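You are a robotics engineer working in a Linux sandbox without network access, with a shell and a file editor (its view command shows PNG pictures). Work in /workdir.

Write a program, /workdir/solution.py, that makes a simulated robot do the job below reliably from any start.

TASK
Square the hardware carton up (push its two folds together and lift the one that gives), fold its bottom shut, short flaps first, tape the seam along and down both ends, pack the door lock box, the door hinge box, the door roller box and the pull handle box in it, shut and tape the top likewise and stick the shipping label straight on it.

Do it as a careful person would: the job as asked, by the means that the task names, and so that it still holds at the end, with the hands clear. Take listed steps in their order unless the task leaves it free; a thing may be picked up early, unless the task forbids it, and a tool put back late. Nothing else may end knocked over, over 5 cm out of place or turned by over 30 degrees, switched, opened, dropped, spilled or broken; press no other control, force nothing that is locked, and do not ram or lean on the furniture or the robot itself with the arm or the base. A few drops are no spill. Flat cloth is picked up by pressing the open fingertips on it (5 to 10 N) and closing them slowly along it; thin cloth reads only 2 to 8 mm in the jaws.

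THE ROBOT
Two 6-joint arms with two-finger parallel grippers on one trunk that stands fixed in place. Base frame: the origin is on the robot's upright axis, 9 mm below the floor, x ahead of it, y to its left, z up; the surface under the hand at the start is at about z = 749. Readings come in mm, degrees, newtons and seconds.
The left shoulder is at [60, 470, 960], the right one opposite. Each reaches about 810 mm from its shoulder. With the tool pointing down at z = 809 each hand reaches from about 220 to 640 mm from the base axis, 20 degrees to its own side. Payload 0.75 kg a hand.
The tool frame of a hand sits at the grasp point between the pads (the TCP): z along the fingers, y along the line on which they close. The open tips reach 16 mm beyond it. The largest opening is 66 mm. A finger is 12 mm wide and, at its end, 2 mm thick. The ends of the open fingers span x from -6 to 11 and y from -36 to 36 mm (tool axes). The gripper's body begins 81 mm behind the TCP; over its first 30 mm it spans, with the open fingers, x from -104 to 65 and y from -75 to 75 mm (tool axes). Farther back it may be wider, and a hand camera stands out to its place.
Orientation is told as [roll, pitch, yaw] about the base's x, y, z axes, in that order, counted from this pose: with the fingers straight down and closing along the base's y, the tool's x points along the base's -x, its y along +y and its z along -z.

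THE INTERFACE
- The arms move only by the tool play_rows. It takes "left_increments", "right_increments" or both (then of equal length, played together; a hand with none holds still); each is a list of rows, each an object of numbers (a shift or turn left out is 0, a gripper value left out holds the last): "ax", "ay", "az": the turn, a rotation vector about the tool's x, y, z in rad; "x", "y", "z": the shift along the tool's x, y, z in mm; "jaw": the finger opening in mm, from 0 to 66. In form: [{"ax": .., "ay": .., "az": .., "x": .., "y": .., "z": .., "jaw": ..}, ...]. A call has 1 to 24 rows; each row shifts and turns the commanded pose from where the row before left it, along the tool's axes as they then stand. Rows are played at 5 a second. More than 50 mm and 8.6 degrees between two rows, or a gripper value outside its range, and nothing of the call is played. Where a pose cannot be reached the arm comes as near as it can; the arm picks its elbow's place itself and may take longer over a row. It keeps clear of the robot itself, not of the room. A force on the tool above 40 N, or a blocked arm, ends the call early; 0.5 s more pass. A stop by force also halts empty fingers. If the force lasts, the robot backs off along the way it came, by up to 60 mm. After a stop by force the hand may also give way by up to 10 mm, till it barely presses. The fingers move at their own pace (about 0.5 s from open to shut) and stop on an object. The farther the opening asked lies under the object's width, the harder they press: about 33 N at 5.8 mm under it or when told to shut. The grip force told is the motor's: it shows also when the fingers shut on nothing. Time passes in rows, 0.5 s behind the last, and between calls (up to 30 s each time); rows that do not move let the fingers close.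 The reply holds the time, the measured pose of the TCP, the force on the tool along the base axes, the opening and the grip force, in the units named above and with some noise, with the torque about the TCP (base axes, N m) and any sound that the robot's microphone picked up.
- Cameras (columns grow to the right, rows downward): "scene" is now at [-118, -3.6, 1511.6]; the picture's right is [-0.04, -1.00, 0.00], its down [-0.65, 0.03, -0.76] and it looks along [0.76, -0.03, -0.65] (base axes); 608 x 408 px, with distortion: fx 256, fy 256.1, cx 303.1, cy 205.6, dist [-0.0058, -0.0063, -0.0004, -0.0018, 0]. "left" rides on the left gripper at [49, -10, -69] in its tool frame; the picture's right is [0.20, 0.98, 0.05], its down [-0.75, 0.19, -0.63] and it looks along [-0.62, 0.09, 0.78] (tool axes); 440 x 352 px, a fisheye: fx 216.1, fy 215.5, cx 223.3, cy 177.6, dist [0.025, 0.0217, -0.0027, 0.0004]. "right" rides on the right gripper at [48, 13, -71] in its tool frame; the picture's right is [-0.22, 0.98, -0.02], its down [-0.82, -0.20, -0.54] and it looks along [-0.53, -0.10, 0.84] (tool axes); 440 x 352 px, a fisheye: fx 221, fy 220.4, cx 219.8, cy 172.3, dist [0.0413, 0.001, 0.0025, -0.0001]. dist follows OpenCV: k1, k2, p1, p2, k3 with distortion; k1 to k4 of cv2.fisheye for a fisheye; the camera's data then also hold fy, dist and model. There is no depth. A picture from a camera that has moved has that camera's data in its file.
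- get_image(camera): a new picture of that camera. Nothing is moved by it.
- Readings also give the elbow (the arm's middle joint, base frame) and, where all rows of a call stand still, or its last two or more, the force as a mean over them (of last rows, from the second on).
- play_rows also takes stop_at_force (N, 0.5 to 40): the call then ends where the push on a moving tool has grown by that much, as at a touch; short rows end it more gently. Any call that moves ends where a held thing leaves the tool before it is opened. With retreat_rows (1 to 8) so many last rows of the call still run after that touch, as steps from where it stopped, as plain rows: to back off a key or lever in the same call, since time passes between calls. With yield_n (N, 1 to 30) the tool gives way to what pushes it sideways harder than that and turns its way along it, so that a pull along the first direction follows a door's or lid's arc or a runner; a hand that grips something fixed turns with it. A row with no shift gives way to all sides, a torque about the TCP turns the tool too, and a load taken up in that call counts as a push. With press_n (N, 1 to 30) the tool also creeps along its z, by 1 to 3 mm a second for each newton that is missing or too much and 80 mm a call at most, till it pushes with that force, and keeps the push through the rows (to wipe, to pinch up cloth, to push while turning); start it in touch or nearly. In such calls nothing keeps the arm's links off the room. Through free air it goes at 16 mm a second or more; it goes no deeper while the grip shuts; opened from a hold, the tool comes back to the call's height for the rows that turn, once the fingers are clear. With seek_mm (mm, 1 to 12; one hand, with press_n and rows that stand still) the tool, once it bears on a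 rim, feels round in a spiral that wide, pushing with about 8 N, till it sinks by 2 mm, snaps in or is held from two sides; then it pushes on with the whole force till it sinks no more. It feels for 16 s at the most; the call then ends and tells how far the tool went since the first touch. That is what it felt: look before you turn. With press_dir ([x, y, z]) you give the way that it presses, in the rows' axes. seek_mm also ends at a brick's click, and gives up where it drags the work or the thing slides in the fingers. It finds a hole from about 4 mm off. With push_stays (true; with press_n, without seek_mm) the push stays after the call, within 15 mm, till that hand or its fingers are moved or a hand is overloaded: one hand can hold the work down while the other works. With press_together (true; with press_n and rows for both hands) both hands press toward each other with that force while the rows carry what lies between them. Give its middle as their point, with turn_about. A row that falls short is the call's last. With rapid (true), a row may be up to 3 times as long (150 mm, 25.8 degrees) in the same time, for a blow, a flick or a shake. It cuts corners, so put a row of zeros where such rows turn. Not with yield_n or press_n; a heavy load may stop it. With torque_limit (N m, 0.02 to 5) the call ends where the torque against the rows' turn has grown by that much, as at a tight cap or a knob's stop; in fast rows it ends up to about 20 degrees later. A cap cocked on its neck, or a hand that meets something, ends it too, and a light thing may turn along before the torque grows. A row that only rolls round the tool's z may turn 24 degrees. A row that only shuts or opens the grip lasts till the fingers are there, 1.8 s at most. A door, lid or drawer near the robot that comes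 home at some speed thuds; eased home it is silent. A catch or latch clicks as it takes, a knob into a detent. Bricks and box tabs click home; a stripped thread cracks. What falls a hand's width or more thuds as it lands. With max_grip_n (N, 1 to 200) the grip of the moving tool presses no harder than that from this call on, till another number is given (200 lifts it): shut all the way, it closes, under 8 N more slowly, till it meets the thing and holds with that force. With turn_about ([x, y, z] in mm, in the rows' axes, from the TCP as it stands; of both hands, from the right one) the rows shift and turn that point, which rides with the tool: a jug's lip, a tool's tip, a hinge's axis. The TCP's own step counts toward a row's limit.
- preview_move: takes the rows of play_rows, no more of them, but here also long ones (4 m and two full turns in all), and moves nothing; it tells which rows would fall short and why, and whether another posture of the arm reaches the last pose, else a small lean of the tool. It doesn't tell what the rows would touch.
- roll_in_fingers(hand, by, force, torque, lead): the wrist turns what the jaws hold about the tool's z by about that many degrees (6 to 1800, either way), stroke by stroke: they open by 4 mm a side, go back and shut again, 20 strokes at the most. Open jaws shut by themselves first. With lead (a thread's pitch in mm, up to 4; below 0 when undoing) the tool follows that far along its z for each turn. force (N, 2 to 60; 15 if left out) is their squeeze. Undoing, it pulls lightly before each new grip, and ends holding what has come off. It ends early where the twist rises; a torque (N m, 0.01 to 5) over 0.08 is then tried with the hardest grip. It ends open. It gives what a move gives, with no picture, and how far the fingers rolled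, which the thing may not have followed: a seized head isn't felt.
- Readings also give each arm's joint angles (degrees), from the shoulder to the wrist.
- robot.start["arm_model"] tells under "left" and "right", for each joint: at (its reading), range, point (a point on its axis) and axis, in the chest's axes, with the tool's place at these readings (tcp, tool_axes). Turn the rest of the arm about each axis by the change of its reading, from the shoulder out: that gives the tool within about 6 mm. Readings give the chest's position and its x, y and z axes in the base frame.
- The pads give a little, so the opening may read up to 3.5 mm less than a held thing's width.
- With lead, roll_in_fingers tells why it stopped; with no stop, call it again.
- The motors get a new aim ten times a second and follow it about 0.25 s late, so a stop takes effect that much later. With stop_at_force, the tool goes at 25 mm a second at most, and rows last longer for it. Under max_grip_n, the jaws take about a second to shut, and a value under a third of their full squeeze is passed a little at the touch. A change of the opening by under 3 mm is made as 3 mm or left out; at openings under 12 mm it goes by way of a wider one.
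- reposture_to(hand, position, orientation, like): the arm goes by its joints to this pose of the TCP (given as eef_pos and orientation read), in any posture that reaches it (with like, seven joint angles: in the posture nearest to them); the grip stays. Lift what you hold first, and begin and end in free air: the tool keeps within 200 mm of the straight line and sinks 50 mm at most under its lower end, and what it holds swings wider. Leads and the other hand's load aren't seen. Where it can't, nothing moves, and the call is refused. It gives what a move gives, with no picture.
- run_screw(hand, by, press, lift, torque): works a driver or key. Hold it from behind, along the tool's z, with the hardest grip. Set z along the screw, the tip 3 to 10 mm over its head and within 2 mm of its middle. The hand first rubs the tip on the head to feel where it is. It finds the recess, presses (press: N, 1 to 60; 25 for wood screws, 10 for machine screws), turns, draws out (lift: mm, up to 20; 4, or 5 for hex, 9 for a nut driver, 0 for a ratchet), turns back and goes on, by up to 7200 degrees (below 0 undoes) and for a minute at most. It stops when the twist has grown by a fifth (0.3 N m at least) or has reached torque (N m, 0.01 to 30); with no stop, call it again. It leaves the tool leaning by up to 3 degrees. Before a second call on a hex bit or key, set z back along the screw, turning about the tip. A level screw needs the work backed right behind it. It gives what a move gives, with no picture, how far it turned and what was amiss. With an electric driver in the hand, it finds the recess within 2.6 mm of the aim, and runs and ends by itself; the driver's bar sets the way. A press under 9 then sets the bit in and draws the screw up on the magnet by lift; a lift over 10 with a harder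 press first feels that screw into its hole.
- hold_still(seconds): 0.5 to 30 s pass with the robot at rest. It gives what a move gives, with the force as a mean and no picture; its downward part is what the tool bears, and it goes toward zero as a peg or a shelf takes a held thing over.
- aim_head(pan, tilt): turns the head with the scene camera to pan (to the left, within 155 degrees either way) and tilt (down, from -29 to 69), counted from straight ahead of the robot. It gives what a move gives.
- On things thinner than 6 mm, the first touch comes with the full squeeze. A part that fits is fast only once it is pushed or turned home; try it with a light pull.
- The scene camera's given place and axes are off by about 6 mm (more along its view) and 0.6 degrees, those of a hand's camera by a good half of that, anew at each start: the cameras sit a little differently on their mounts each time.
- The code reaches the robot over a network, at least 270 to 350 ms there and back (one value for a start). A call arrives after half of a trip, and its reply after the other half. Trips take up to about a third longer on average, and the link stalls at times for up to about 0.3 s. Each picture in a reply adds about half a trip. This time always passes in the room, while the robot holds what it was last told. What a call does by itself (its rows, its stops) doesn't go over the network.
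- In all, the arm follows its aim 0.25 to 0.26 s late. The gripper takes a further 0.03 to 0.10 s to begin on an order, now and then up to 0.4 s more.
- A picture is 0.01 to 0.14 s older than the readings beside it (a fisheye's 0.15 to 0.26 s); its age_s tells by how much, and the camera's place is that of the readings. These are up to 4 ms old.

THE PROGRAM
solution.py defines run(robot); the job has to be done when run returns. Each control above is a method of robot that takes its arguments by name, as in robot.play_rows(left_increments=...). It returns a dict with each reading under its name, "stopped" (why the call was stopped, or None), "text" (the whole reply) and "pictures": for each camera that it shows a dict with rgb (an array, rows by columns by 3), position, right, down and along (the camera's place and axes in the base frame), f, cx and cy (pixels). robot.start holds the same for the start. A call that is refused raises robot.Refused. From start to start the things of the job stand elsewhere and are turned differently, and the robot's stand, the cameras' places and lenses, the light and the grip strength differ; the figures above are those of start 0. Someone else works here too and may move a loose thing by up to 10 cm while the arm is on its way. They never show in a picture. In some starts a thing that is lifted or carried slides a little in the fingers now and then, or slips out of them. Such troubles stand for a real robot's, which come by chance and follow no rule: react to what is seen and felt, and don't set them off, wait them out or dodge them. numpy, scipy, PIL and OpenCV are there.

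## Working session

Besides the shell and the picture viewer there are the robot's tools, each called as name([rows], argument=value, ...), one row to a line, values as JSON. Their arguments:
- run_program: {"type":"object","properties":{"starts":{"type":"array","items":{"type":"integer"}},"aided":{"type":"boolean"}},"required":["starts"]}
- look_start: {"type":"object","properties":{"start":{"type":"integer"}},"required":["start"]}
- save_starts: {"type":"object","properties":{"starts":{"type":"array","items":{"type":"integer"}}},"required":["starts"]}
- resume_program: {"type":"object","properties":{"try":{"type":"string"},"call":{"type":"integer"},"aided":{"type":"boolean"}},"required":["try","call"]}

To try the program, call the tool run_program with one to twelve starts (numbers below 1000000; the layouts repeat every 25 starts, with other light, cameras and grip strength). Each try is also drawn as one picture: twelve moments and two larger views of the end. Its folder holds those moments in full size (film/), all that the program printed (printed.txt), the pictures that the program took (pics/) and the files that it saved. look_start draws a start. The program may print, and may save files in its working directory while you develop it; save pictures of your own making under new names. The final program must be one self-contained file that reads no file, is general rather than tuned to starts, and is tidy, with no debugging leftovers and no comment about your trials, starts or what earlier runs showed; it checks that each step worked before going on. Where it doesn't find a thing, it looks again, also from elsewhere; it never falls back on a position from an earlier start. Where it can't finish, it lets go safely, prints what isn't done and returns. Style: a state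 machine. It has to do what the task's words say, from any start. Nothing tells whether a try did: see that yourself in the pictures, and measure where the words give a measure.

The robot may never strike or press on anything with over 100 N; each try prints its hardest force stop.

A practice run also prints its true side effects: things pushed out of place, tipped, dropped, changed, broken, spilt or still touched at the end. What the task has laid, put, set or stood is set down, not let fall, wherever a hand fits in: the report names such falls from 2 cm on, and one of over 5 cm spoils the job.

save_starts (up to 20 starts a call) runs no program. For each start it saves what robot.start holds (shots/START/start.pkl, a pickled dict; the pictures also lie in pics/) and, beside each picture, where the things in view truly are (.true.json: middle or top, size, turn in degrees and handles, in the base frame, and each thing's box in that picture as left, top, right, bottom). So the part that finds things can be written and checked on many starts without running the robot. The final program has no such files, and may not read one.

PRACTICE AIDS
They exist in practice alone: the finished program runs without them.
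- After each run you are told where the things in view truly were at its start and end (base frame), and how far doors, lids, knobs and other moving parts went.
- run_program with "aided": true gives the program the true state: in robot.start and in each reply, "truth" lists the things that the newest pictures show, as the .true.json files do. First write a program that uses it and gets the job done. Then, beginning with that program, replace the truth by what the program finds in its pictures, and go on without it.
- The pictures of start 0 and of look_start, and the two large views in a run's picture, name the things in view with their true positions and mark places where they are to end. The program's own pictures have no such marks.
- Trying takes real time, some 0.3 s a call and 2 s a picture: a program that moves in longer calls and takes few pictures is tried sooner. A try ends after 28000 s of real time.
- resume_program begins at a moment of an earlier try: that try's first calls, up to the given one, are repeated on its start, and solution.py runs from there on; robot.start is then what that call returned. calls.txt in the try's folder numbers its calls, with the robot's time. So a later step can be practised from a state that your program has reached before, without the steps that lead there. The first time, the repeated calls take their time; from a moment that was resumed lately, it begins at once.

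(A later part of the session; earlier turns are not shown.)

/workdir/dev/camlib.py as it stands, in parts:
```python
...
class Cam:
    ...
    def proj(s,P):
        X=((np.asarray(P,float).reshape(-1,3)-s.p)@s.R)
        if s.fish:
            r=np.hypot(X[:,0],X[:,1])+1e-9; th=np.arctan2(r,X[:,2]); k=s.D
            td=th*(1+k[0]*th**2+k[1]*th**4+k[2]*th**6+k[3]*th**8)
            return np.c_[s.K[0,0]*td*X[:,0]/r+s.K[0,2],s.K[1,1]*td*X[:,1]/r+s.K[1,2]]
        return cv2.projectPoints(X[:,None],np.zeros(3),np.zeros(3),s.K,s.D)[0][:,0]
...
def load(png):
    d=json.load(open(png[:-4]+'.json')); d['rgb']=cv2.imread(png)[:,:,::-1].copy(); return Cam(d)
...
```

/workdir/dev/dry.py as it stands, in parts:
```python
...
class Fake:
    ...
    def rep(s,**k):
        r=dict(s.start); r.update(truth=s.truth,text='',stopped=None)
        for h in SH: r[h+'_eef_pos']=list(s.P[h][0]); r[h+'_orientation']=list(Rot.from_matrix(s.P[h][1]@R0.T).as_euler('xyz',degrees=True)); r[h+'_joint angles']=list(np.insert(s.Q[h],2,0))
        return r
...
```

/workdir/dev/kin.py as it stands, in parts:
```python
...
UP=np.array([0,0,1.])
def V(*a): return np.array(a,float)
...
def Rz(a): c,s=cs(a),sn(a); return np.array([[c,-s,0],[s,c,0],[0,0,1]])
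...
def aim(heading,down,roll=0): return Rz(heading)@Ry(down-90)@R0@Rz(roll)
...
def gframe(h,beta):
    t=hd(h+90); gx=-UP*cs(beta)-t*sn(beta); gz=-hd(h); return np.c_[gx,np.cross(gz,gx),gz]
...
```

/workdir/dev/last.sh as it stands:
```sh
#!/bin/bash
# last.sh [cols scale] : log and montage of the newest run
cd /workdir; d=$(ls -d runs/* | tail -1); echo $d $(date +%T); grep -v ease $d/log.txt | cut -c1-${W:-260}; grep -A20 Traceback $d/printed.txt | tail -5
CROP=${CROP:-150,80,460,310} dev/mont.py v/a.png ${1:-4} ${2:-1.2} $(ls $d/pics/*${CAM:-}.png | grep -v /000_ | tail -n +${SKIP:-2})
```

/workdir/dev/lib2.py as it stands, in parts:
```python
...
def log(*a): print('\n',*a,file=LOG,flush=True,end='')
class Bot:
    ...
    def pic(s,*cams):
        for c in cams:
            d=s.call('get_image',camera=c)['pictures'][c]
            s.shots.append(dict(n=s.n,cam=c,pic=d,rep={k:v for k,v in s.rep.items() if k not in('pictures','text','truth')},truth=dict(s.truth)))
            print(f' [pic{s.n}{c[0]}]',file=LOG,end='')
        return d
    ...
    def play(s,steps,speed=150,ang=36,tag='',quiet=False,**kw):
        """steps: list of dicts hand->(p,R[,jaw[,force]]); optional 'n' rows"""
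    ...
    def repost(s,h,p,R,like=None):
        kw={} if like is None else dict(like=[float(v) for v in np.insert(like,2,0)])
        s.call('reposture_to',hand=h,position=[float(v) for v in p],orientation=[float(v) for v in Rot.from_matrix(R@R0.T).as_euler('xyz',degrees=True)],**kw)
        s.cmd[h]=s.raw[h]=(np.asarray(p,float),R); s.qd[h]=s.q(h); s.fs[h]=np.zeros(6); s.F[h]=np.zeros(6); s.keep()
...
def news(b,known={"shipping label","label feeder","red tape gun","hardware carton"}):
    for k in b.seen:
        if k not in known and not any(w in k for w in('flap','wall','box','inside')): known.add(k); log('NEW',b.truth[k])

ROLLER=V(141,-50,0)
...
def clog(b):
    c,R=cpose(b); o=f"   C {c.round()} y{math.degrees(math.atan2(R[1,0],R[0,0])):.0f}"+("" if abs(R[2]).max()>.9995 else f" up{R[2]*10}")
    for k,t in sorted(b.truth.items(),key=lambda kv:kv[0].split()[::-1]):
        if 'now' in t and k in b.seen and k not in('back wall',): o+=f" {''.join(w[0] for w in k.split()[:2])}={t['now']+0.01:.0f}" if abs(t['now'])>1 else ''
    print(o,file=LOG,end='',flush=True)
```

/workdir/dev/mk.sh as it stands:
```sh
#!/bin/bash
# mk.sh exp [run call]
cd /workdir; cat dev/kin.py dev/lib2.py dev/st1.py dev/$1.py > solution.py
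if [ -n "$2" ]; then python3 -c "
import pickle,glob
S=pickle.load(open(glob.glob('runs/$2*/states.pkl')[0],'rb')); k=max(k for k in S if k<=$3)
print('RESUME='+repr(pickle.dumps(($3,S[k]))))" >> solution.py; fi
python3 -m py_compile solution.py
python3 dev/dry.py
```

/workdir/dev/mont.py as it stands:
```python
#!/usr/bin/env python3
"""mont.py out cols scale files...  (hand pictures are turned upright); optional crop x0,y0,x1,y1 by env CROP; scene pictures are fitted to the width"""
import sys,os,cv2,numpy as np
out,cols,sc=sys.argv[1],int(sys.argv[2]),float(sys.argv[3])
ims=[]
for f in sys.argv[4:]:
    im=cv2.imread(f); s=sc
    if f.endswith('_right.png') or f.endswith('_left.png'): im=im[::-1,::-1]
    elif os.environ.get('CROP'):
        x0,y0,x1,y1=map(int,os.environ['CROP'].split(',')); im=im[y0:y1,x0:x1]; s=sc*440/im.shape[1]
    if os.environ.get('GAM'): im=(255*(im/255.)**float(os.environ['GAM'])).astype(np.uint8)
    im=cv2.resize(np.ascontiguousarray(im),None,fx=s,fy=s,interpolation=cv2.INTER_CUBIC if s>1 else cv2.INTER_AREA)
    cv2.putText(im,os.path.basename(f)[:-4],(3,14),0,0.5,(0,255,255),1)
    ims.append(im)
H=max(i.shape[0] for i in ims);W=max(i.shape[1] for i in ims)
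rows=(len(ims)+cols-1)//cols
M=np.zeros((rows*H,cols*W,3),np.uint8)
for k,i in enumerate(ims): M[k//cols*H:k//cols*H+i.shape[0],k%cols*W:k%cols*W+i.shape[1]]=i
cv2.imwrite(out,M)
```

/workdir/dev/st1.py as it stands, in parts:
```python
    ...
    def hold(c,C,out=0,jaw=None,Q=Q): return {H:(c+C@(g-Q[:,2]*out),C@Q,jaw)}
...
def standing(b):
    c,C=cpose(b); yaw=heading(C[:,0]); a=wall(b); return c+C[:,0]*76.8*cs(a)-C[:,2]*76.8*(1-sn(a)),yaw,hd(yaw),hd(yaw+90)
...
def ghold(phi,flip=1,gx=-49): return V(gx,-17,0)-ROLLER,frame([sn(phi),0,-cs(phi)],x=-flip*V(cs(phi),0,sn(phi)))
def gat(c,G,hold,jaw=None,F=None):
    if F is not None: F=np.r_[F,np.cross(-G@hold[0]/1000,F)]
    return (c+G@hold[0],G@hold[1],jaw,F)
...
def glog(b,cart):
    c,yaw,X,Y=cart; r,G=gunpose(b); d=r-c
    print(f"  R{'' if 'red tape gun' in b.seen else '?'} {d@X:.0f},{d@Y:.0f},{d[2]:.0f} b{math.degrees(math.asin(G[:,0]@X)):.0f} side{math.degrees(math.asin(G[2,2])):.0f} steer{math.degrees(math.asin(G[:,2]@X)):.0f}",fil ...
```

resume_program(try="037_start7", call=86, aided=true)

```text
start 7: the program ran to its end; ended at 282 s after 17 calls; force stops 0; side effects: hp gun is still touched; picture: runs/038_start7/film.png
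truly, at the start (base frame, mm): hardware carton middle [399.0, 17.0, 751.0], turned -87.0 degrees; door lock box middle [693.0, 240.0, 769.0], turned 177.0 degrees; hardware carton inside top [354.0, 15.0, 828.0], turned -87.0 degrees; door hinge box middle [576.0, 241.0, 765.0], turned 81.0 degrees; door roller box middle [345.0, 280.0, 770.0], turned -104.0 degrees; pull handle box middle [482.0, 303.0, 764.0], turned 116.0 degrees; shipping label middle [639.0, -331.0, 825.0], turned -88.0 degrees; hardware carton back bottom flap middle [317.0, -136.0, 760.0], turned to 0.0 degrees (shut 90.0, open 0.0); hardware carton front bottom flap middle [310.0, 13.0, 751.0], turned to 0.0 degrees (shut 90.0, open 0.0); hardware carton left bottom flap middle [312.0, 44.0, 758.0], turned to 0.0 degrees (shut 90.0, open 0.0); hardware carton left wall middle [397.0, 48.0, 758.0], turned to 2.0 degrees (shut 90.0, open 0.0); hardware carton back wall middle [406.0, -132.0, 760.0], turned to 178.0 degrees (shut 90.0, open 0.0); hardware carton left top flap middle [482.0, 52.0, 758.0], turned to 0.0 degrees (shut 90.0, open 0.0); hardware carton back top flap middle [494.0, -128.0, 760.0], turned to 0.0 degrees (shut 90.0, open 0.0); hardware carton front top flap middle [487.0, 22.0, 751.0], turned to 0.0 degrees (shut 90.0, open 0.0)
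truly, at the end (base frame, mm): hardware carton middle [323.0, -126.0, 876.0], turned -73.0 degrees; door lock box middle [693.0, 240.0, 769.0], turned 177.0 degrees; hardware carton inside top [396.0, -103.0, 921.0], turned -73.0 degrees; door hinge box middle [576.0, 241.0, 765.0], turned 81.0 degrees; door roller box middle [345.0, 280.0, 770.0], turned -104.0 degrees; pull handle box middle [482.0, 303.0, 764.0], turned 116.0 degrees; shipping label middle [639.0, -331.0, 825.0], turned -88.0 degrees; red tape gun middle [341.0, 70.0, 970.0], turned -95.0 degrees; hardware carton left bottom flap middle [375.0, -40.0, 923.0], turned to 90.0 degrees (shut 90.0, open 0.0); hardware carton left wall middle [365.0, -3.0, 876.0], turned to 88.3 degrees (shut 90.0, open 0.0); hardware carton front bottom flap middle [359.0, -115.0, 927.0], turned to 90.3 degrees (shut 90.0, open 0.0); hardware carton back bottom flap middle [434.0, -95.0, 927.0], turned to 90.3 degrees (shut 90.0, open 0.0); hardware carton left top flap middle [365.0, -3.0, 791.0], turned to -0.0 degrees (shut 90.0, open 0.0); hardware carton back wall middle [471.0, -84.0, 876.0], turned to 91.7 degrees (shut 90.0, open 0.0); hardware carton front top flap middle [323.0, -126.0, 787.0], turned to 0.2 degrees (shut 90.0, open 0.0); hardware carton back top flap middle [470.0, -84.0, 787.0], turned to 1.3 degrees (shut 90.0, open 0.0)
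truly, parts that move: hardware carton back bottom flap turns from 90 (shut) to 0 (open) degrees: 0 at the start, 0 to 90.4 on the way, 90.3 at the end; hardware carton front bottom flap turns from 90 (shut) to 0 (open) degrees: 0 at the start, 0 to 90.3 on the way, 90.3 at the end; hardware carton left bottom flap turns from 90 (shut) to 0 (open) degrees: 0 at the start, 0 to 90.3 on the way, 90 at the end; hardware carton left wall turns from 90 (shut) to 0 (open) degrees: 2 at the start, 2 to 88.3 on the way, 88.3 at the end; hardware carton back wall turns from 90 (shut) to 0 (open) degrees: 178 at the start, 91.7 to 178 on the way, 91.7 at the end; hardware carton left top flap turns from 90 (shut) to 0 (open) degrees: 0 at the start, 0 to 0 on the way, -0 at the end; hardware carton back top flap turns from 90 (shut) to 0 (open) degrees: 0 at the start, 0 to 1.3 on the way, 1.3 at the end; hardware carton front top flap turns from 90 (shut) to 0 (open) degrees: 0 at the start, 0 to 0.3 on the way, 0.2 at the end
```

```bash
cd /workdir && CROP=200,120,400,290 dev/last.sh 3 1.0
```

```text
runs/038_start7 23:21:18

 #88  |r 376,-16,1137 e4,-5,0 P-1,1,-5 g21.8 <<heard: rip, rip>>  R -42,5,65 b-2 side2 steer-1   C [370. -23. 876.] y-71 bb=90 fb=90 lb=90 rb=90 lw=88
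 #89  |r 355,38,1135 e1,-2,-2 P0,0,-5 g21.8 <<heard: rip>>  R -100,1,64 b-2 side2 steer-0   C [365. -18. 879.] y-71 up[  0.6 -10.    0.3] bb=90 fb=90 lb=90 rb=90 lw=88 [pic90s] [pic91l]
 #92  |r 339,85,1107 e1,1,-7 P-1,-1,6 g21.8 <<heard: rip>>  R -136,1,33 b2 side2 steer-0   C [374. -28. 876.] y-71 bb=90 fb=90 lb=90 rb=90 lw=88 [pic93l]
 #94  |r 331,94,1082 e-5,4,-2 P-1,-3,3 g21.8 <<heard: snap>>  R -144,-2,9 b3 side2 steer0   C [376. -36. 876.] y-70 bb=90 fb=90 lb=90 rb=90 lw=88 [pic95l]
 #96  |r 332,98,1056 e-1,1,-4 P-2,-3,5 g21.8  R -138,-0,-19 b6 side2 steer-0   C [386. -72. 876.] y-70 bb=90 fb=90 lb=90 rb=90 lw=88 [pic97s] [pic98l]
 #99  |r 344,85,1043 e8,-3,-17 P-2,-3,7 g21.8  R -114,2,-32 b8 side4 steer-1   C [ 396. -101.  876.] y-72 bb=90 fb=90 lb=90 rb=90 bt=1 lw=88 [pic100l]
 #101  |r 332,98,1024 e-1,-2,-11 P-1,-2,6 g21.8  R -134,-2,-52 b7 side3 steer-0   C [ 396. -103.  876.] y-73 bb=90 fb=90 lb=90 rb=90 bt=1 lw=88 [pic102s] [pic103l]
```

View /workdir/v/a.png

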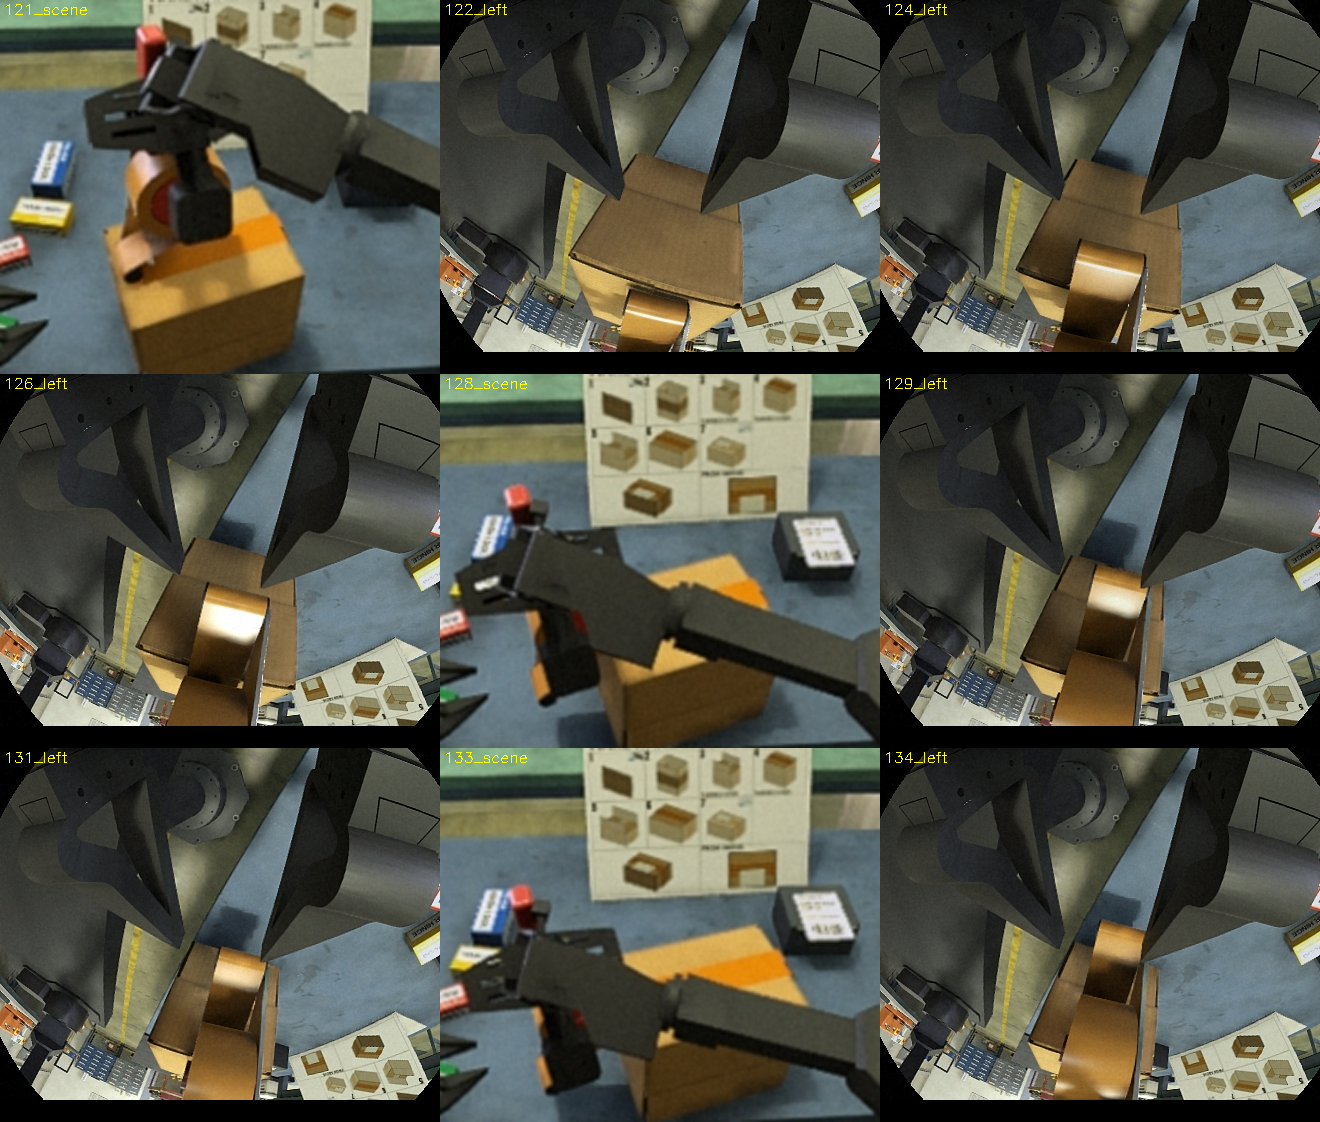

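```bash
cd /workdir && cat > dev/e6.py <<'E'
def main(b):
    H='right'; cart=standing(b); news(b); c,yaw,X,Y=cart
    p,R=b.cmd[H]; b.play([{H:(p-X*25+UP*10,R)},{H:(p-X*25+UP*60,R)},{H:(p+X*60+UP*85,R)},{H:(p+X*400+UP*85,R)}],speed=60); glog(b,cart); clog(b)
    b.pic('scene','left')
    b.repost('left',c-X*190-Y*70+UP*40,aim(yaw+45,10,180)); b.pic('left')
    for k in b.seen: log(k,end='') if 0 else None
    log(b.seen)
E
dev/mk.sh e6 038 95
```

```text
 #97 right far |r 470,-288,1180 e-2,-3,11 P4,2,-5 g65.9 <<>>  R -155,-1,9 b3 side2 steer-1   C [375. -34. 876.
```

resume_program(try="038_start7", call=95, aided=true)

```text
start 7: the program crashed; ended at 275 s after 1 calls; force stops 0; side effects: hp gun is still touched; picture: runs/039_start7/film.png
truly, at the start (base frame, mm): hardware carton middle [399.0, 17.0, 751.0], turned -87.0 degrees; door lock box middle [693.0, 240.0, 769.0], turned 177.0 degrees; hardware carton inside top [354.0, 15.0, 828.0], turned -87.0 degrees; door hinge box middle [576.0, 241.0, 765.0], turned 81.0 degrees; door roller box middle [345.0, 280.0, 770.0], turned -104.0 degrees; pull handle box middle [482.0, 303.0, 764.0], turned 116.0 degrees; shipping label middle [639.0, -331.0, 825.0], turned -88.0 degrees; hardware carton back bottom flap middle [317.0, -136.0, 760.0], turned to 0.0 degrees (shut 90.0, open 0.0); hardware carton front bottom flap middle [310.0, 13.0, 751.0], turned to 0.0 degrees (shut 90.0, open 0.0); hardware carton left bottom flap middle [312.0, 44.0, 758.0], turned to 0.0 degrees (shut 90.0, open 0.0); hardware carton left wall middle [397.0, 48.0, 758.0], turned to 2.0 degrees (shut 90.0, open 0.0); hardware carton back wall middle [406.0, -132.0, 760.0], turned to 178.0 degrees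 (shut 90.0, open 0.0); hardware carton left top flap middle [482.0, 52.0, 758.0], turned to 0.0 degrees (shut 90.0, open 0.0); hardware carton back top flap middle [494.0, -128.0, 760.0], turned to 0.0 degrees (shut 90.0, open 0.0); hardware carton front top flap middle [487.0, 22.0, 751.0], turned to 0.0 degrees (shut 90.0, open 0.0)
truly, at the end (base frame, mm): hardware carton middle [309.0, -83.0, 876.0], turned -69.0 degrees; door lock box middle [693.0, 240.0, 769.0], turned 177.0 degrees; door hinge box middle [576.0, 241.0, 765.0], turned 81.0 degrees; door roller box middle [345.0, 280.0, 770.0], turned -104.0 degrees; pull handle box middle [482.0, 303.0, 764.0], turned 116.0 degrees; shipping label middle [639.0, -331.0, 825.0], turned -88.0 degrees; red tape gun middle [339.0, 76.0, 1014.0], turned -104.0 degrees; hardware carton left wall middle [344.0, 42.0, 876.0], turned to 88.3 degrees (shut 90.0, open 0.0); hardware carton left bottom flap middle [356.0, 6.0, 923.0], turned to 90.0 degrees (shut 90.0, open 0.0); hardware carton left top flap middle [344.0, 42.0, 791.0], turned to -0.0 degrees (shut 90.0, open 0.0); hardware carton back bottom flap middle [419.0, -46.0, 927.0], turned to 90.3 degrees (shut 90.0, open 0.0); hardware carton front bottom flap middle [345.0, -69.0, 927.0], turned to 90.3 degrees (shut 90.0, open 0.0); hardware carton back wall middle [454.0, -32.0, 876.0], turned to 91.7 degrees (shut 90.0, open 0.0); hardware carton right bottom flap middle [407.0, -121.0, 923.0], turned to 90.0 degrees (shut 90.0, open 0.0); hardware carton front top flap middle [309.0, -83.0, 787.0], turned to 0.2 degrees (shut 90.0, open 0.0); hardware carton back top flap middle [453.0, -32.0, 787.0], turned to 1.3 degrees (shut 90.0, open 0.0)
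truly, parts that move: hardware carton back bottom flap turns from 90 (shut) to 0 (open) degrees: 0 at the start, 0 to 90.3 on the way, 90.3 at the end; hardware carton front bottom flap turns from 90 (shut) to 0 (open) degrees: 0 at the start, 0 to 90.3 on the way, 90.3 at the end; hardware carton left bottom flap turns from 90 (shut) to 0 (open) degrees: 0 at the start, 0 to 90.2 on the way, 90 at the end; hardware carton left wall turns from 90 (shut) to 0 (open) degrees: 2 at the start, 2 to 88.3 on the way, 88.3 at the end; hardware carton back wall turns from 90 (shut) to 0 (open) degrees: 178 at the start, 91.7 to 178 on the way, 91.7 at the end; hardware carton left top flap turns from 90 (shut) to 0 (open) degrees: 0 at the start, 0 to 0 on the way, -0 at the end; hardware carton back top flap turns from 90 (shut) to 0 (open) degrees: 0 at the start, 0 to 1.3 on the way, 1.3 at the end; hardware carton front top flap turns from 90 (shut) to 0 (open) degrees: 0 at the start, 0 to 1.5 on the way, 0.2 at the end
Traceback (most recent call last):
  File "solution.py", line 196, in run
    try: main(b)
         ~~~~^^^
  File "solution.py", line 333, in main
    p,R=b.cmd[H]; b.play([{H:(p-X*25+UP*10,R)},{H:(p-X*25+UP*60,R)},{H:(p+X*60+UP*85,R)},{H:(p+X*400+UP*85,R)}],speed=60); glog(b,cart); clog(b)
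                  ~~~~~~^^^^^^^^^^^^^^^^^^^^^^^^^^^^^^^^^^^^^^^^^^^^^^^^^^^^^^^^^^^^^^^^^^^^^^^^^^^^^^^^^^^^^^^^^^^^^^^^^
  File "solution.py", line 166, in play
    if 'out of reach' in s.rep['text']: s.status(hands,tag); raise RuntimeError('reach')
                                                             ^^^^^^^^^^^^^^^^^^^^^^^^^^^
RuntimeError: reach
```

```bash
cd /workdir && CROP=220,130,400,290 dev/last.sh 3 1.3
```

```text
runs/039_start7 23:23:40

 #96 right far |r 332,101,1067 e-57,155,-102 P39,49,-18 g21.8 <<right hand out of reach, approached as far as the arm can: row 2 (row 2: the arm is stretched; short by 9.0 mm and 0.0 degrees)>>
                  ~~~~~~^^^^^^^^^^^^^^^^^^^^^^^^^^^^^^^^^^^^^^^^^^^^^^^^^^^^^^^^^^^^^^^^^^^^^^^^^^^^^^^^^^^^^^^^^^^^^^^^^
  File "solution.py", line 166, in play
    if 'out of reach' in s.rep['text']: s.status(hands,tag); raise RuntimeError('reach')
                                                             ^^^^^^^^^^^^^^^^^^^^^^^^^^^
RuntimeError: reachTraceback (most recent call last):
  File "/workdir/dev/mont.py", line 15, in <module>
    H=max(i.shape[0] for i in ims);W=max(i.shape[1] for i in ims)
ValueError: max() iterable argument is empty
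```

View /workdir/v/a.png

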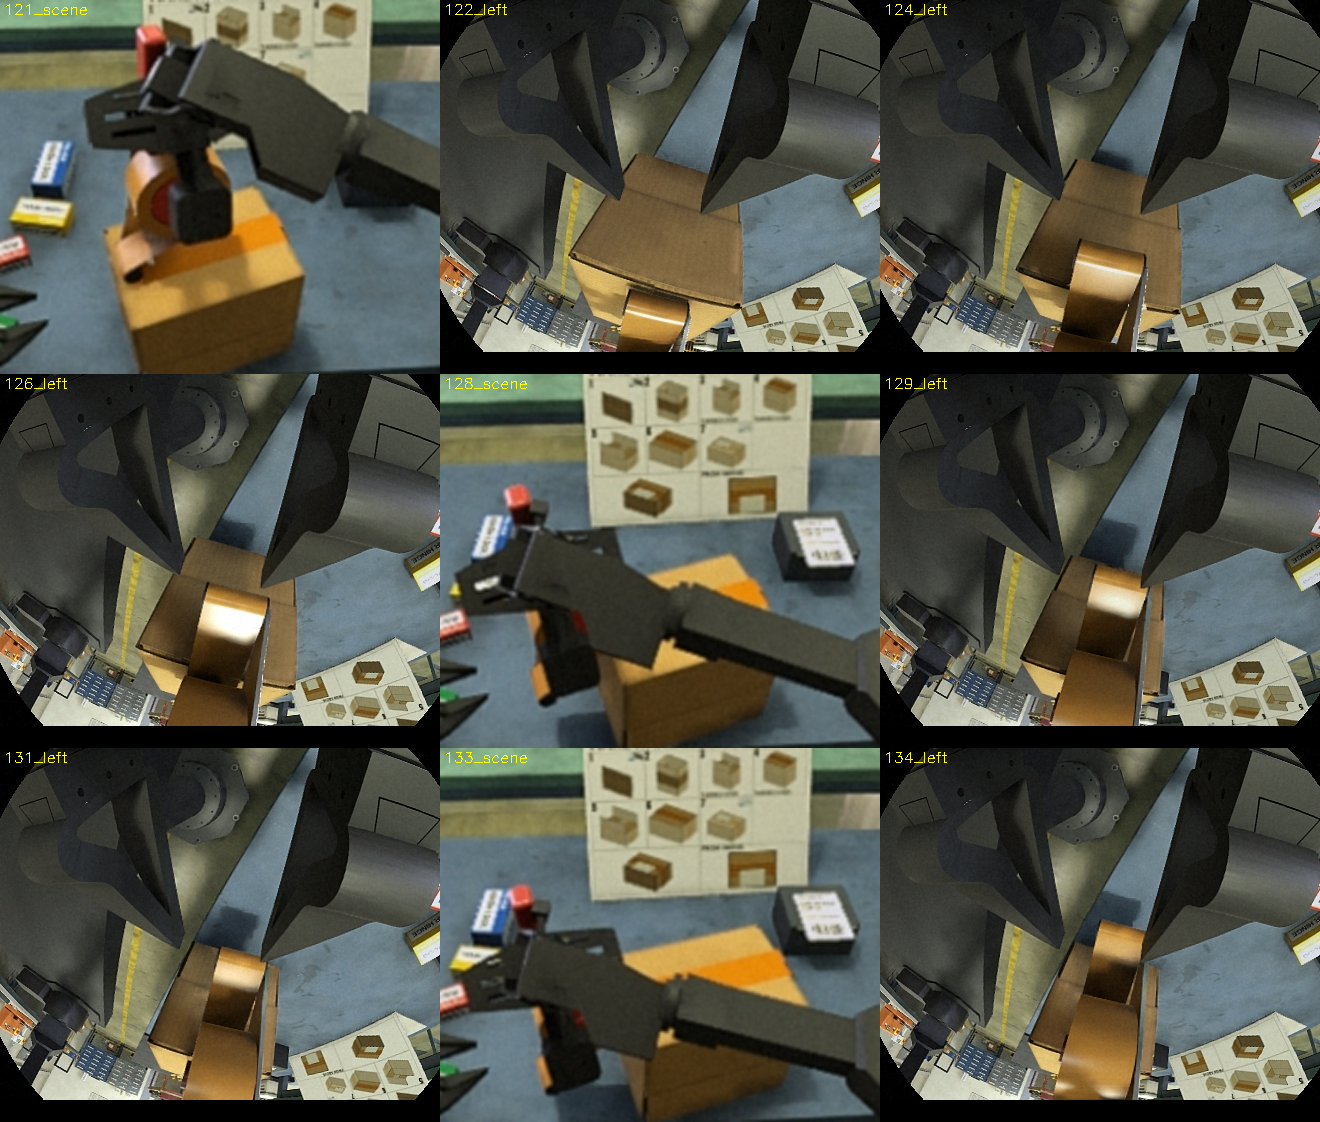

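```bash
cd /workdir && cat > dev/e6.py <<'E'
def main(b):
    H='right'; cart=standing(b); news(b); c,yaw,X,Y=cart; hold=ghold(41.5,1,-55); b.load[H]=(4.3,hold[1].T@(V(25,0,0)-ROLLER-hold[0]))
    b.play([{H:gat(c+X*x+UP*z,gframe(yaw+90,be),hold)} for x,z,be in ((-155,30,0),(-150,85,-8),(0,90,-8),(200,90,-8))],speed=80); glog(b,cart); clog(b)
    b.pic('scene','left')
    b.repost('left',c-X*190-Y*70+UP*40,aim(yaw+45,10,180)); b.pic('left')
E
dev/mk.sh e6 038 95
```

```text
(no output)
```

resume_program(try="038_start7", call=95, aided=true)

```text
start 7: the program crashed; ended at 283 s after 5 calls; force stops 0; side effects: hp gun is still touched; picture: runs/040_start7/film.png
truly, at the start (base frame, mm): hardware carton middle [399.0, 17.0, 751.0], turned -87.0 degrees; door lock box middle [693.0, 240.0, 769.0], turned 177.0 degrees; hardware carton inside top [354.0, 15.0, 828.0], turned -87.0 degrees; door hinge box middle [576.0, 241.0, 765.0], turned 81.0 degrees; door roller box middle [345.0, 280.0, 770.0], turned -104.0 degrees; pull handle box middle [482.0, 303.0, 764.0], turned 116.0 degrees; shipping label middle [639.0, -331.0, 825.0], turned -88.0 degrees; hardware carton back bottom flap middle [317.0, -136.0, 760.0], turned to 0.0 degrees (shut 90.0, open 0.0); hardware carton front bottom flap middle [310.0, 13.0, 751.0], turned to 0.0 degrees (shut 90.0, open 0.0); hardware carton left bottom flap middle [312.0, 44.0, 758.0], turned to 0.0 degrees (shut 90.0, open 0.0); hardware carton left wall middle [397.0, 48.0, 758.0], turned to 2.0 degrees (shut 90.0, open 0.0); hardware carton back wall middle [406.0, -132.0, 760.0], turned to 178.0 degrees (shut 90.0, open 0.0); hardware carton left top flap middle [482.0, 52.0, 758.0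], turned to 0.0 degrees (shut 90.0, open 0.0); hardware carton back top flap middle [494.0, -128.0, 760.0], turned to 0.0 degrees (shut 90.0, open 0.0); hardware carton front top flap middle [487.0, 22.0, 751.0], turned to 0.0 degrees (shut 90.0, open 0.0)
truly, at the end (base frame, mm): hardware carton middle [306.0, -70.0, 876.0], turned -70.0 degrees; door lock box middle [693.0, 240.0, 769.0], turned 177.0 degrees; hardware carton inside top [378.0, -43.0, 921.0], turned -70.0 degrees; door hinge box middle [576.0, 241.0, 765.0], turned 81.0 degrees; door roller box middle [345.0, 280.0, 770.0], turned -104.0 degrees; pull handle box middle [482.0, 303.0, 764.0], turned 116.0 degrees; shipping label middle [639.0, -331.0, 825.0], turned -88.0 degrees; red tape gun middle [473.0, -288.0, 1090.0], turned 107.0 degrees; hardware carton left wall middle [342.0, 55.0, 876.0], turned to 88.3 degrees (shut 90.0, open 0.0); hardware carton left bottom flap middle [354.0, 19.0, 923.0], turned to 90.1 degrees (shut 90.0, open 0.0); hardware carton left top flap middle [342.0, 55.0, 791.0], turned to -0.0 degrees (shut 90.0, open 0.0); hardware carton front bottom flap middle [342.0, -57.0, 927.0], turned to 90.3 degrees (shut 90.0, open 0.0); hardware carton back bottom flap middle [416.0, -34.0, 927.0], turned to 90.3 degrees (shut 90.0, open 0.0); hardware carton back wall middle [451.0, -21.0, 876.0], turned to 91.7 degrees (shut 90.0, open 0.0); hardware carton front top flap middle [306.0, -70.0, 787.0], turned to 0.2 degrees (shut 90.0, open 0.0); hardware carton back top flap middle [451.0, -21.0, 787.0], turned to 1.3 degrees (shut 90.0, open 0.0)
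truly, parts that move: hardware carton back bottom flap turns from 90 (shut) to 0 (open) degrees: 0 at the start, 0 to 90.3 on the way, 90.3 at the end; hardware carton front bottom flap turns from 90 (shut) to 0 (open) degrees: 0 at the start, 0 to 90.3 on the way, 90.3 at the end; hardware carton left bottom flap turns from 90 (shut) to 0 (open) degrees: 0 at the start, 0 to 90.1 on the way, 90.1 at the end; hardware carton left wall turns from 90 (shut) to 0 (open) degrees: 2 at the start, 2 to 88.3 on the way, 88.3 at the end; hardware carton back wall turns from 90 (shut) to 0 (open) degrees: 178 at the start, 91.7 to 178 on the way, 91.7 at the end; hardware carton left top flap turns from 90 (shut) to 0 (open) degrees: 0 at the start, 0 to 0 on the way, -0 at the end; hardware carton back top flap turns from 90 (shut) to 0 (open) degrees: 0 at the start, 0 to 1.3 on the way, 1.3 at the end; hardware carton front top flap turns from 90 (shut) to 0 (open) degrees: 0 at the start, 0 to 0.2 on the way, 0.2 at the end
Traceback (most recent call last):
  File "solution.py", line 196, in run
    try: main(b)
         ~~~~^^^
  File "solution.py", line 335, in main
    b.repost('left',c-X*190-Y*70+UP*40,aim(yaw+45,10,180)); b.pic('left')
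    ~~~~~~~~^^^^^^^^^^^^^^^^^^^^^^^^^^^^^^^^^^^^^^^^^^^^^^
  File "solution.py", line 185, in repost
    s.call('reposture_to',hand=h,position=[float(v) for v in p],orientation=[float(v) for v in Rot.from_matrix(R@R0.T).as_euler('xyz',degrees=True)],**kw)
    ~~~~~~^^^^^^^^^^^^^^^^^^^^^^^^^^^^^^^^^^^^^^^^^^^^^^^^^^^^^^^^^^^^^^^^^^^^^^^^^^^^^^^^^^^^^^^^^^^^^^^^^^^^^^^^^^^^^^^^^^^^^^^^^^^^^^^^^^^^^^^^^^^^^^^^
  File "solution.py", line 97, in call
    return s.take(getattr(s.r,name)(**kw))
                  ~~~~~~~~~~~~~~~~~^^^^^^
Refused: it found no way there; nothing moved
```

```bash
cd /workdir && rm v/a.png; CROP=220,130,400,290 dev/last.sh 3 1.2
```

```text
runs/040_start7 23:25:41

 #97  |r 469,-282,1154 e3,1,-1 P-6,-3,6 g21.8  R 192,5,85 b-11 side-0 steer0   C [378. -43. 876.] y-70 bb=90 fb=90 lb=90 rb=90 bt=1 lw=88 [pic98s] [pic99l]
                  ~~~~~~~~~~~~~~~~~^^^^^^
           ~~~~~~~~~~~~^^
```

View /workdir/v/a.png

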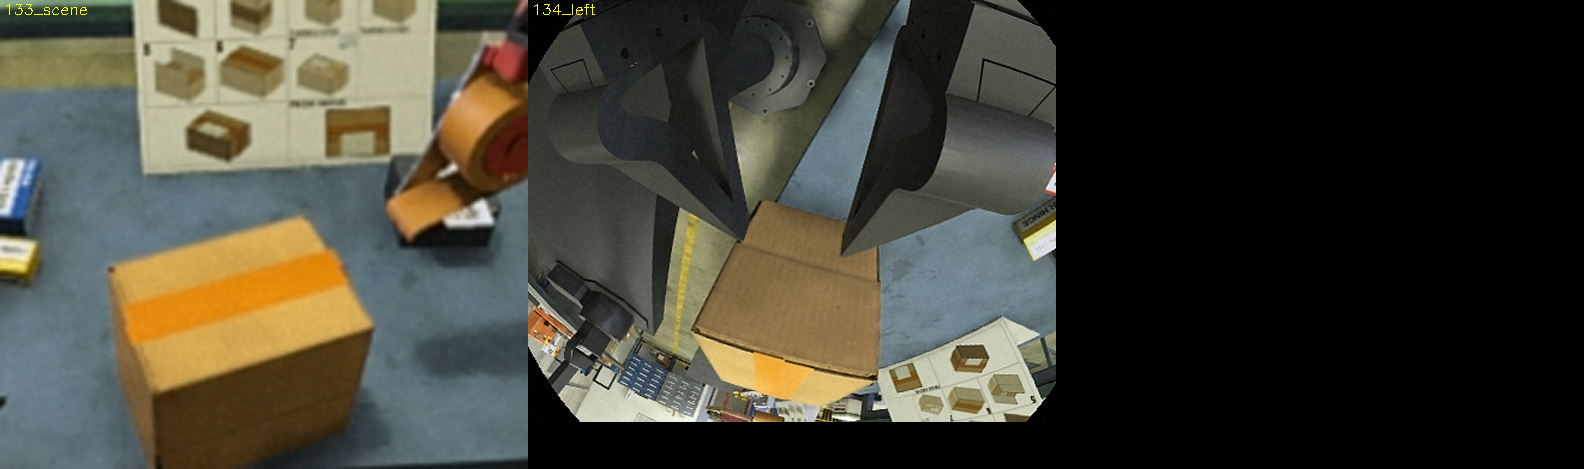

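```bash
cd /workdir && python3 - <<'E'
import sys,pickle; sys.path.insert(0,'dev')
from camlib import *
from kin import *
o=[]
for run in ('016_start5','017_start5'):
  for s in pickle.load(open(f'runs/{run}/shots.pkl','rb')):
    if s['cam']!='right' or s['truth']['red tape gun']['tilt']>1 or len(o)>=4: continue
    c=Cam(s['pic']); t=s['truth']['red tape gun']; G=Rz(t['yaw'])
    xs,ys=np.meshgrid(np.arange(60,180,.3),np.arange(30,-90,-.3)); P=np.stack([xs,ys,xs*0+25],-1)@G.T+t['centre']
    uv=c.proj(P).reshape(*xs.shape,2).astype(np.float32); im=cv2.remap(c.rgb[...,::-1],uv,None,cv2.INTER_CUBIC)
    for x in range(60,180,20):
        for y in range(30,-90,-20): cv2.circle(im,(int((x-60)/.3),int((30-y)/.3)),1,(0,255,0),-1)
    o.append(im); print(G.T@(c.p-t['centre']))
cv2.imwrite('v/a.png',np.hstack(o))
E
```

```text
[ -8.8  15.6 222.1]
[-17.7 -18.3 198.7]
[-147.8   -0.   163.3]
[-149.2    0.1  122.2]
```

View /workdir/v/a.png

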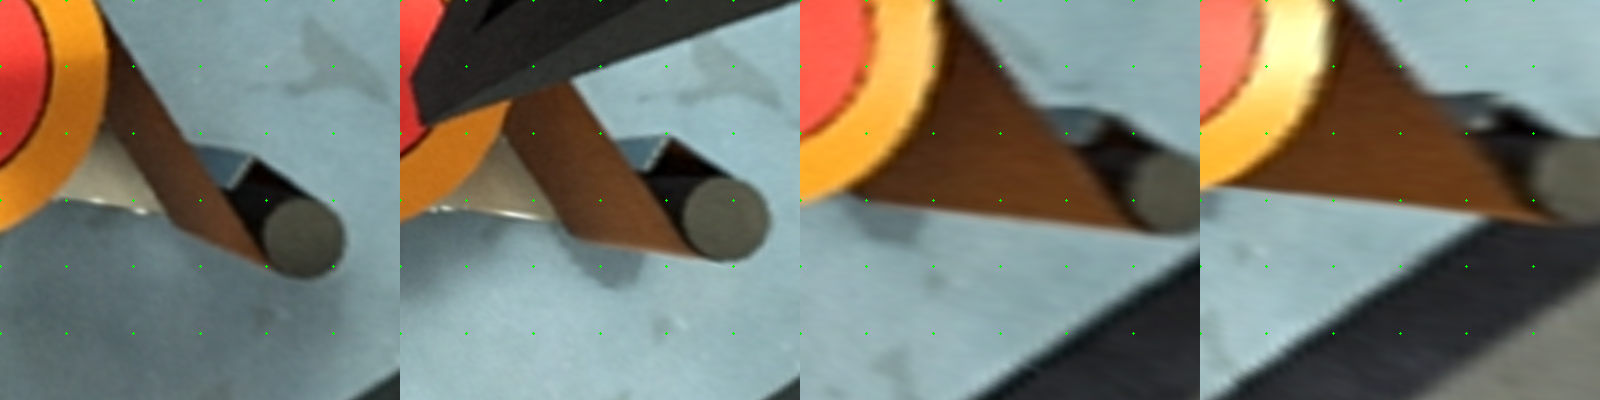

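```bash
cd /workdir && cat > dev/e6.py <<'E'
def main(b):
    H='right'; cart=standing(b); news(b); c,yaw,X,Y=cart; hold=ghold(41.5,1,-52); hold[0][1]-=4; b.load[H]=(4.3,hold[1].T@(V(25,0,0)-ROLLER-hold[0]))
    def go(pts,be=0,**k):
        b.play([{H:gat(c+X*(x+4)+UP*z+Y*0,gframe(yaw+90,be),hold,None,X*fx+UP*fz)} for x,z,fx,fz in pts],speed=30,**k); glog(b,cart); clog(b)
    go([(-60,65,0,-7),(-100,65,0,-3)])
    go([(-125,66,0,0),(-158,50,0,0)],-3); b.pic('scene')
    go([(-160,8,0,0)]); b.pic('scene')
    for x in (-154,-148,-142,-136,-130):
        go([(x,6,0,0)])
        if 'snap' in b.rep['text']: break
    b.pic('scene')
    b.play([{H:gat(c+X*x+UP*z,gframe(yaw+90,be),hold)} for x,z,be in ((-170,20,0),(-170,85,-10),(0,90,-8),(200,90,-8))],speed=80); glog(b,cart); clog(b)
    b.pic('scene','left')
E
dev/mk.sh e6 038 88
```

```text
(no output)
```

resume_program(try="038_start7", call=88, aided=true)

```text
start 7: the program ran to its end; ended at 286 s after 12 calls; force stops 0; side effects: hp gun is still touched; picture: runs/041_start7/film.png
truly, at the start (base frame, mm): hardware carton middle [399.0, 17.0, 751.0], turned -87.0 degrees; door lock box middle [693.0, 240.0, 769.0], turned 177.0 degrees; hardware carton inside top [354.0, 15.0, 828.0], turned -87.0 degrees; door hinge box middle [576.0, 241.0, 765.0], turned 81.0 degrees; door roller box middle [345.0, 280.0, 770.0], turned -104.0 degrees; pull handle box middle [482.0, 303.0, 764.0], turned 116.0 degrees; shipping label middle [639.0, -331.0, 825.0], turned -88.0 degrees; hardware carton back bottom flap middle [317.0, -136.0, 760.0], turned to 0.0 degrees (shut 90.0, open 0.0); hardware carton front bottom flap middle [310.0, 13.0, 751.0], turned to 0.0 degrees (shut 90.0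, open 0.0); hardware carton left bottom flap middle [312.0, 44.0, 758.0], turned to 0.0 degrees (shut 90.0, open 0.0); hardware carton left wall middle [397.0, 48.0, 758.0], turned to 2.0 degrees (shut 90.0, open 0.0); hardware carton back wall middle [406.0, -132.0, 760.0], turned to 178.0 degrees (shut 90.0, open 0.0); hardware carton left top flap middle [482.0, 52.0, 758.0], turned to 0.0 degrees (shut 90.0, open 0.0); hardware carton back top flap middle [494.0, -128.0, 760.0], turned to 0.0 degrees (shut 90.0, open 0.0); hardware carton front top flap middle [487.0, 22.0, 751.0], turned to 0.0 degrees (shut 90.0, open 0.0)
truly, at the end (base frame, mm): hardware carton middle [305.0, -64.0, 876.0], turned -70.0 degrees; door lock box middle [693.0, 240.0, 769.0], turned 177.0 degrees; hardware carton inside top [377.0, -39.0, 921.0], turned -70.0 degrees; door hinge box middle [576.0, 241.0, 765.0], turned 81.0 degrees; door roller box middle [345.0, 280.0, 770.0], turned -104.0 degrees; pull handle box middle [482.0, 303.0, 764.0], turned 116.0 degrees; shipping label middle [639.0, -331.0, 825.0], turned -88.0 degrees; red tape gun middle [464.0, -276.0, 1097.0], turned 104.0 degrees; hardware carton left wall middle [342.0, 60.0, 876.0], turned to 88.3 degrees (shut 90.0, open 0.0); hardware carton left bottom flap middle [354.0, 24.0, 923.0], turned to 90.0 degrees (shut 90.0, open 0.0); hardware carton left top flap middle [342.0, 60.0, 791.0], turned to -0.0 degrees (shut 90.0, open 0.0); hardware carton front bottom flap middle [341.0, -51.0, 927.0], turned to 90.3 degrees (shut 90.0, open 0.0); hardware carton back bottom flap middle [415.0, -30.0, 927.0], turned to 90.3 degrees (shut 90.0, open 0.0); hardware carton back wall middle [451.0, -17.0, 876.0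], turned to 91.7 degrees (shut 90.0, open 0.0); hardware carton front top flap middle [305.0, -64.0, 787.0], turned to 0.3 degrees (shut 90.0, open 0.0); hardware carton right bottom flap middle [402.0, -105.0, 923.0], turned to 90.0 degrees (shut 90.0, open 0.0)
truly, parts that move: hardware carton back bottom flap turns from 90 (shut) to 0 (open) degrees: 0 at the start, 0 to 90.3 on the way, 90.3 at the end; hardware carton front bottom flap turns from 90 (shut) to 0 (open) degrees: 0 at the start, 0 to 90.3 on the way, 90.3 at the end; hardware carton left bottom flap turns from 90 (shut) to 0 (open) degrees: 0 at the start, 0 to 90.2 on the way, 90 at the end; hardware carton left wall turns from 90 (shut) to 0 (open) degrees: 2 at the start, 2 to 88.3 on the way, 88.3 at the end; hardware carton back wall turns from 90 (shut) to 0 (open) degrees: 178 at the start, 91.7 to 178 on the way, 91.7 at the end; hardware carton left top flap turns from 90 (shut) to 0 (open) degrees: 0 at the start, 0 to 0 on the way, -0 at the end; hardware carton back top flap turns from 90 (shut) to 0 (open) degrees: 0 at the start, 0 to 0 on the way, 0 at the end; hardware carton front top flap turns from 90 (shut) to 0 (open) degrees: 0 at the start, 0 to 1.5 on the way, 0.3 at the end
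```

```bash
cd /workdir && rm v/a.png; CROP=210,130,390,290 dev/last.sh 3 1.0
```

```text
runs/041_start7 23:28:24

 #89  |r 351,36,1135 e2,-2,1 P-1,-1,1 g21.8 <<heard: rip>>  R -99,-1,64 b-2 side1 steer0   C [365. -18. 879.] y-71 up[  0.6 -10.    0.3] bb=90 fb=90 lb=90 lw=88
 #90  |r 334,82,1119 e1,-1,2 P-2,-3,5 g21.8  R -158,-3,51 b-5 side2 steer0   C [372. -25. 876.] y-71 bb=90 fb=90 lb=90 lw=88 [pic91s]
 #92  |r 330,94,1083 e0,0,6 P-2,-4,4 g21.8  R -165,-2,13 b-3 side1 steer0   C [372. -25. 876.] y-71 bb=90 fb=90 lb=90 lw=88 [pic93s]
 #94  |r 326,93,1082 e-5,5,7 P-1,-3,2 g21.8  R -164,-4,12 b-3 side1 steer1   C [372. -26. 876.] y-71 bb=90 fb=90 lb=90 lw=88
 #95  |r 330,86,1080 e-2,3,5 P-2,-4,4 g21.8 <<heard: snap>>  R -154,-3,9 b-3 side1 steer1   C [377. -38. 876.] y-71 bb=90 fb=90 lb=90 lw=88 [pic96s]
 #98  |r 459,-267,1152 e3,0,-1 P-5,-2,6 g21.8  R 191,4,91 b-11 side-0 steer0   C [377. -38. 876.] y-70 bb=90 fb=90 lb=90 lw=88 [pic99s] [pic100l]
```

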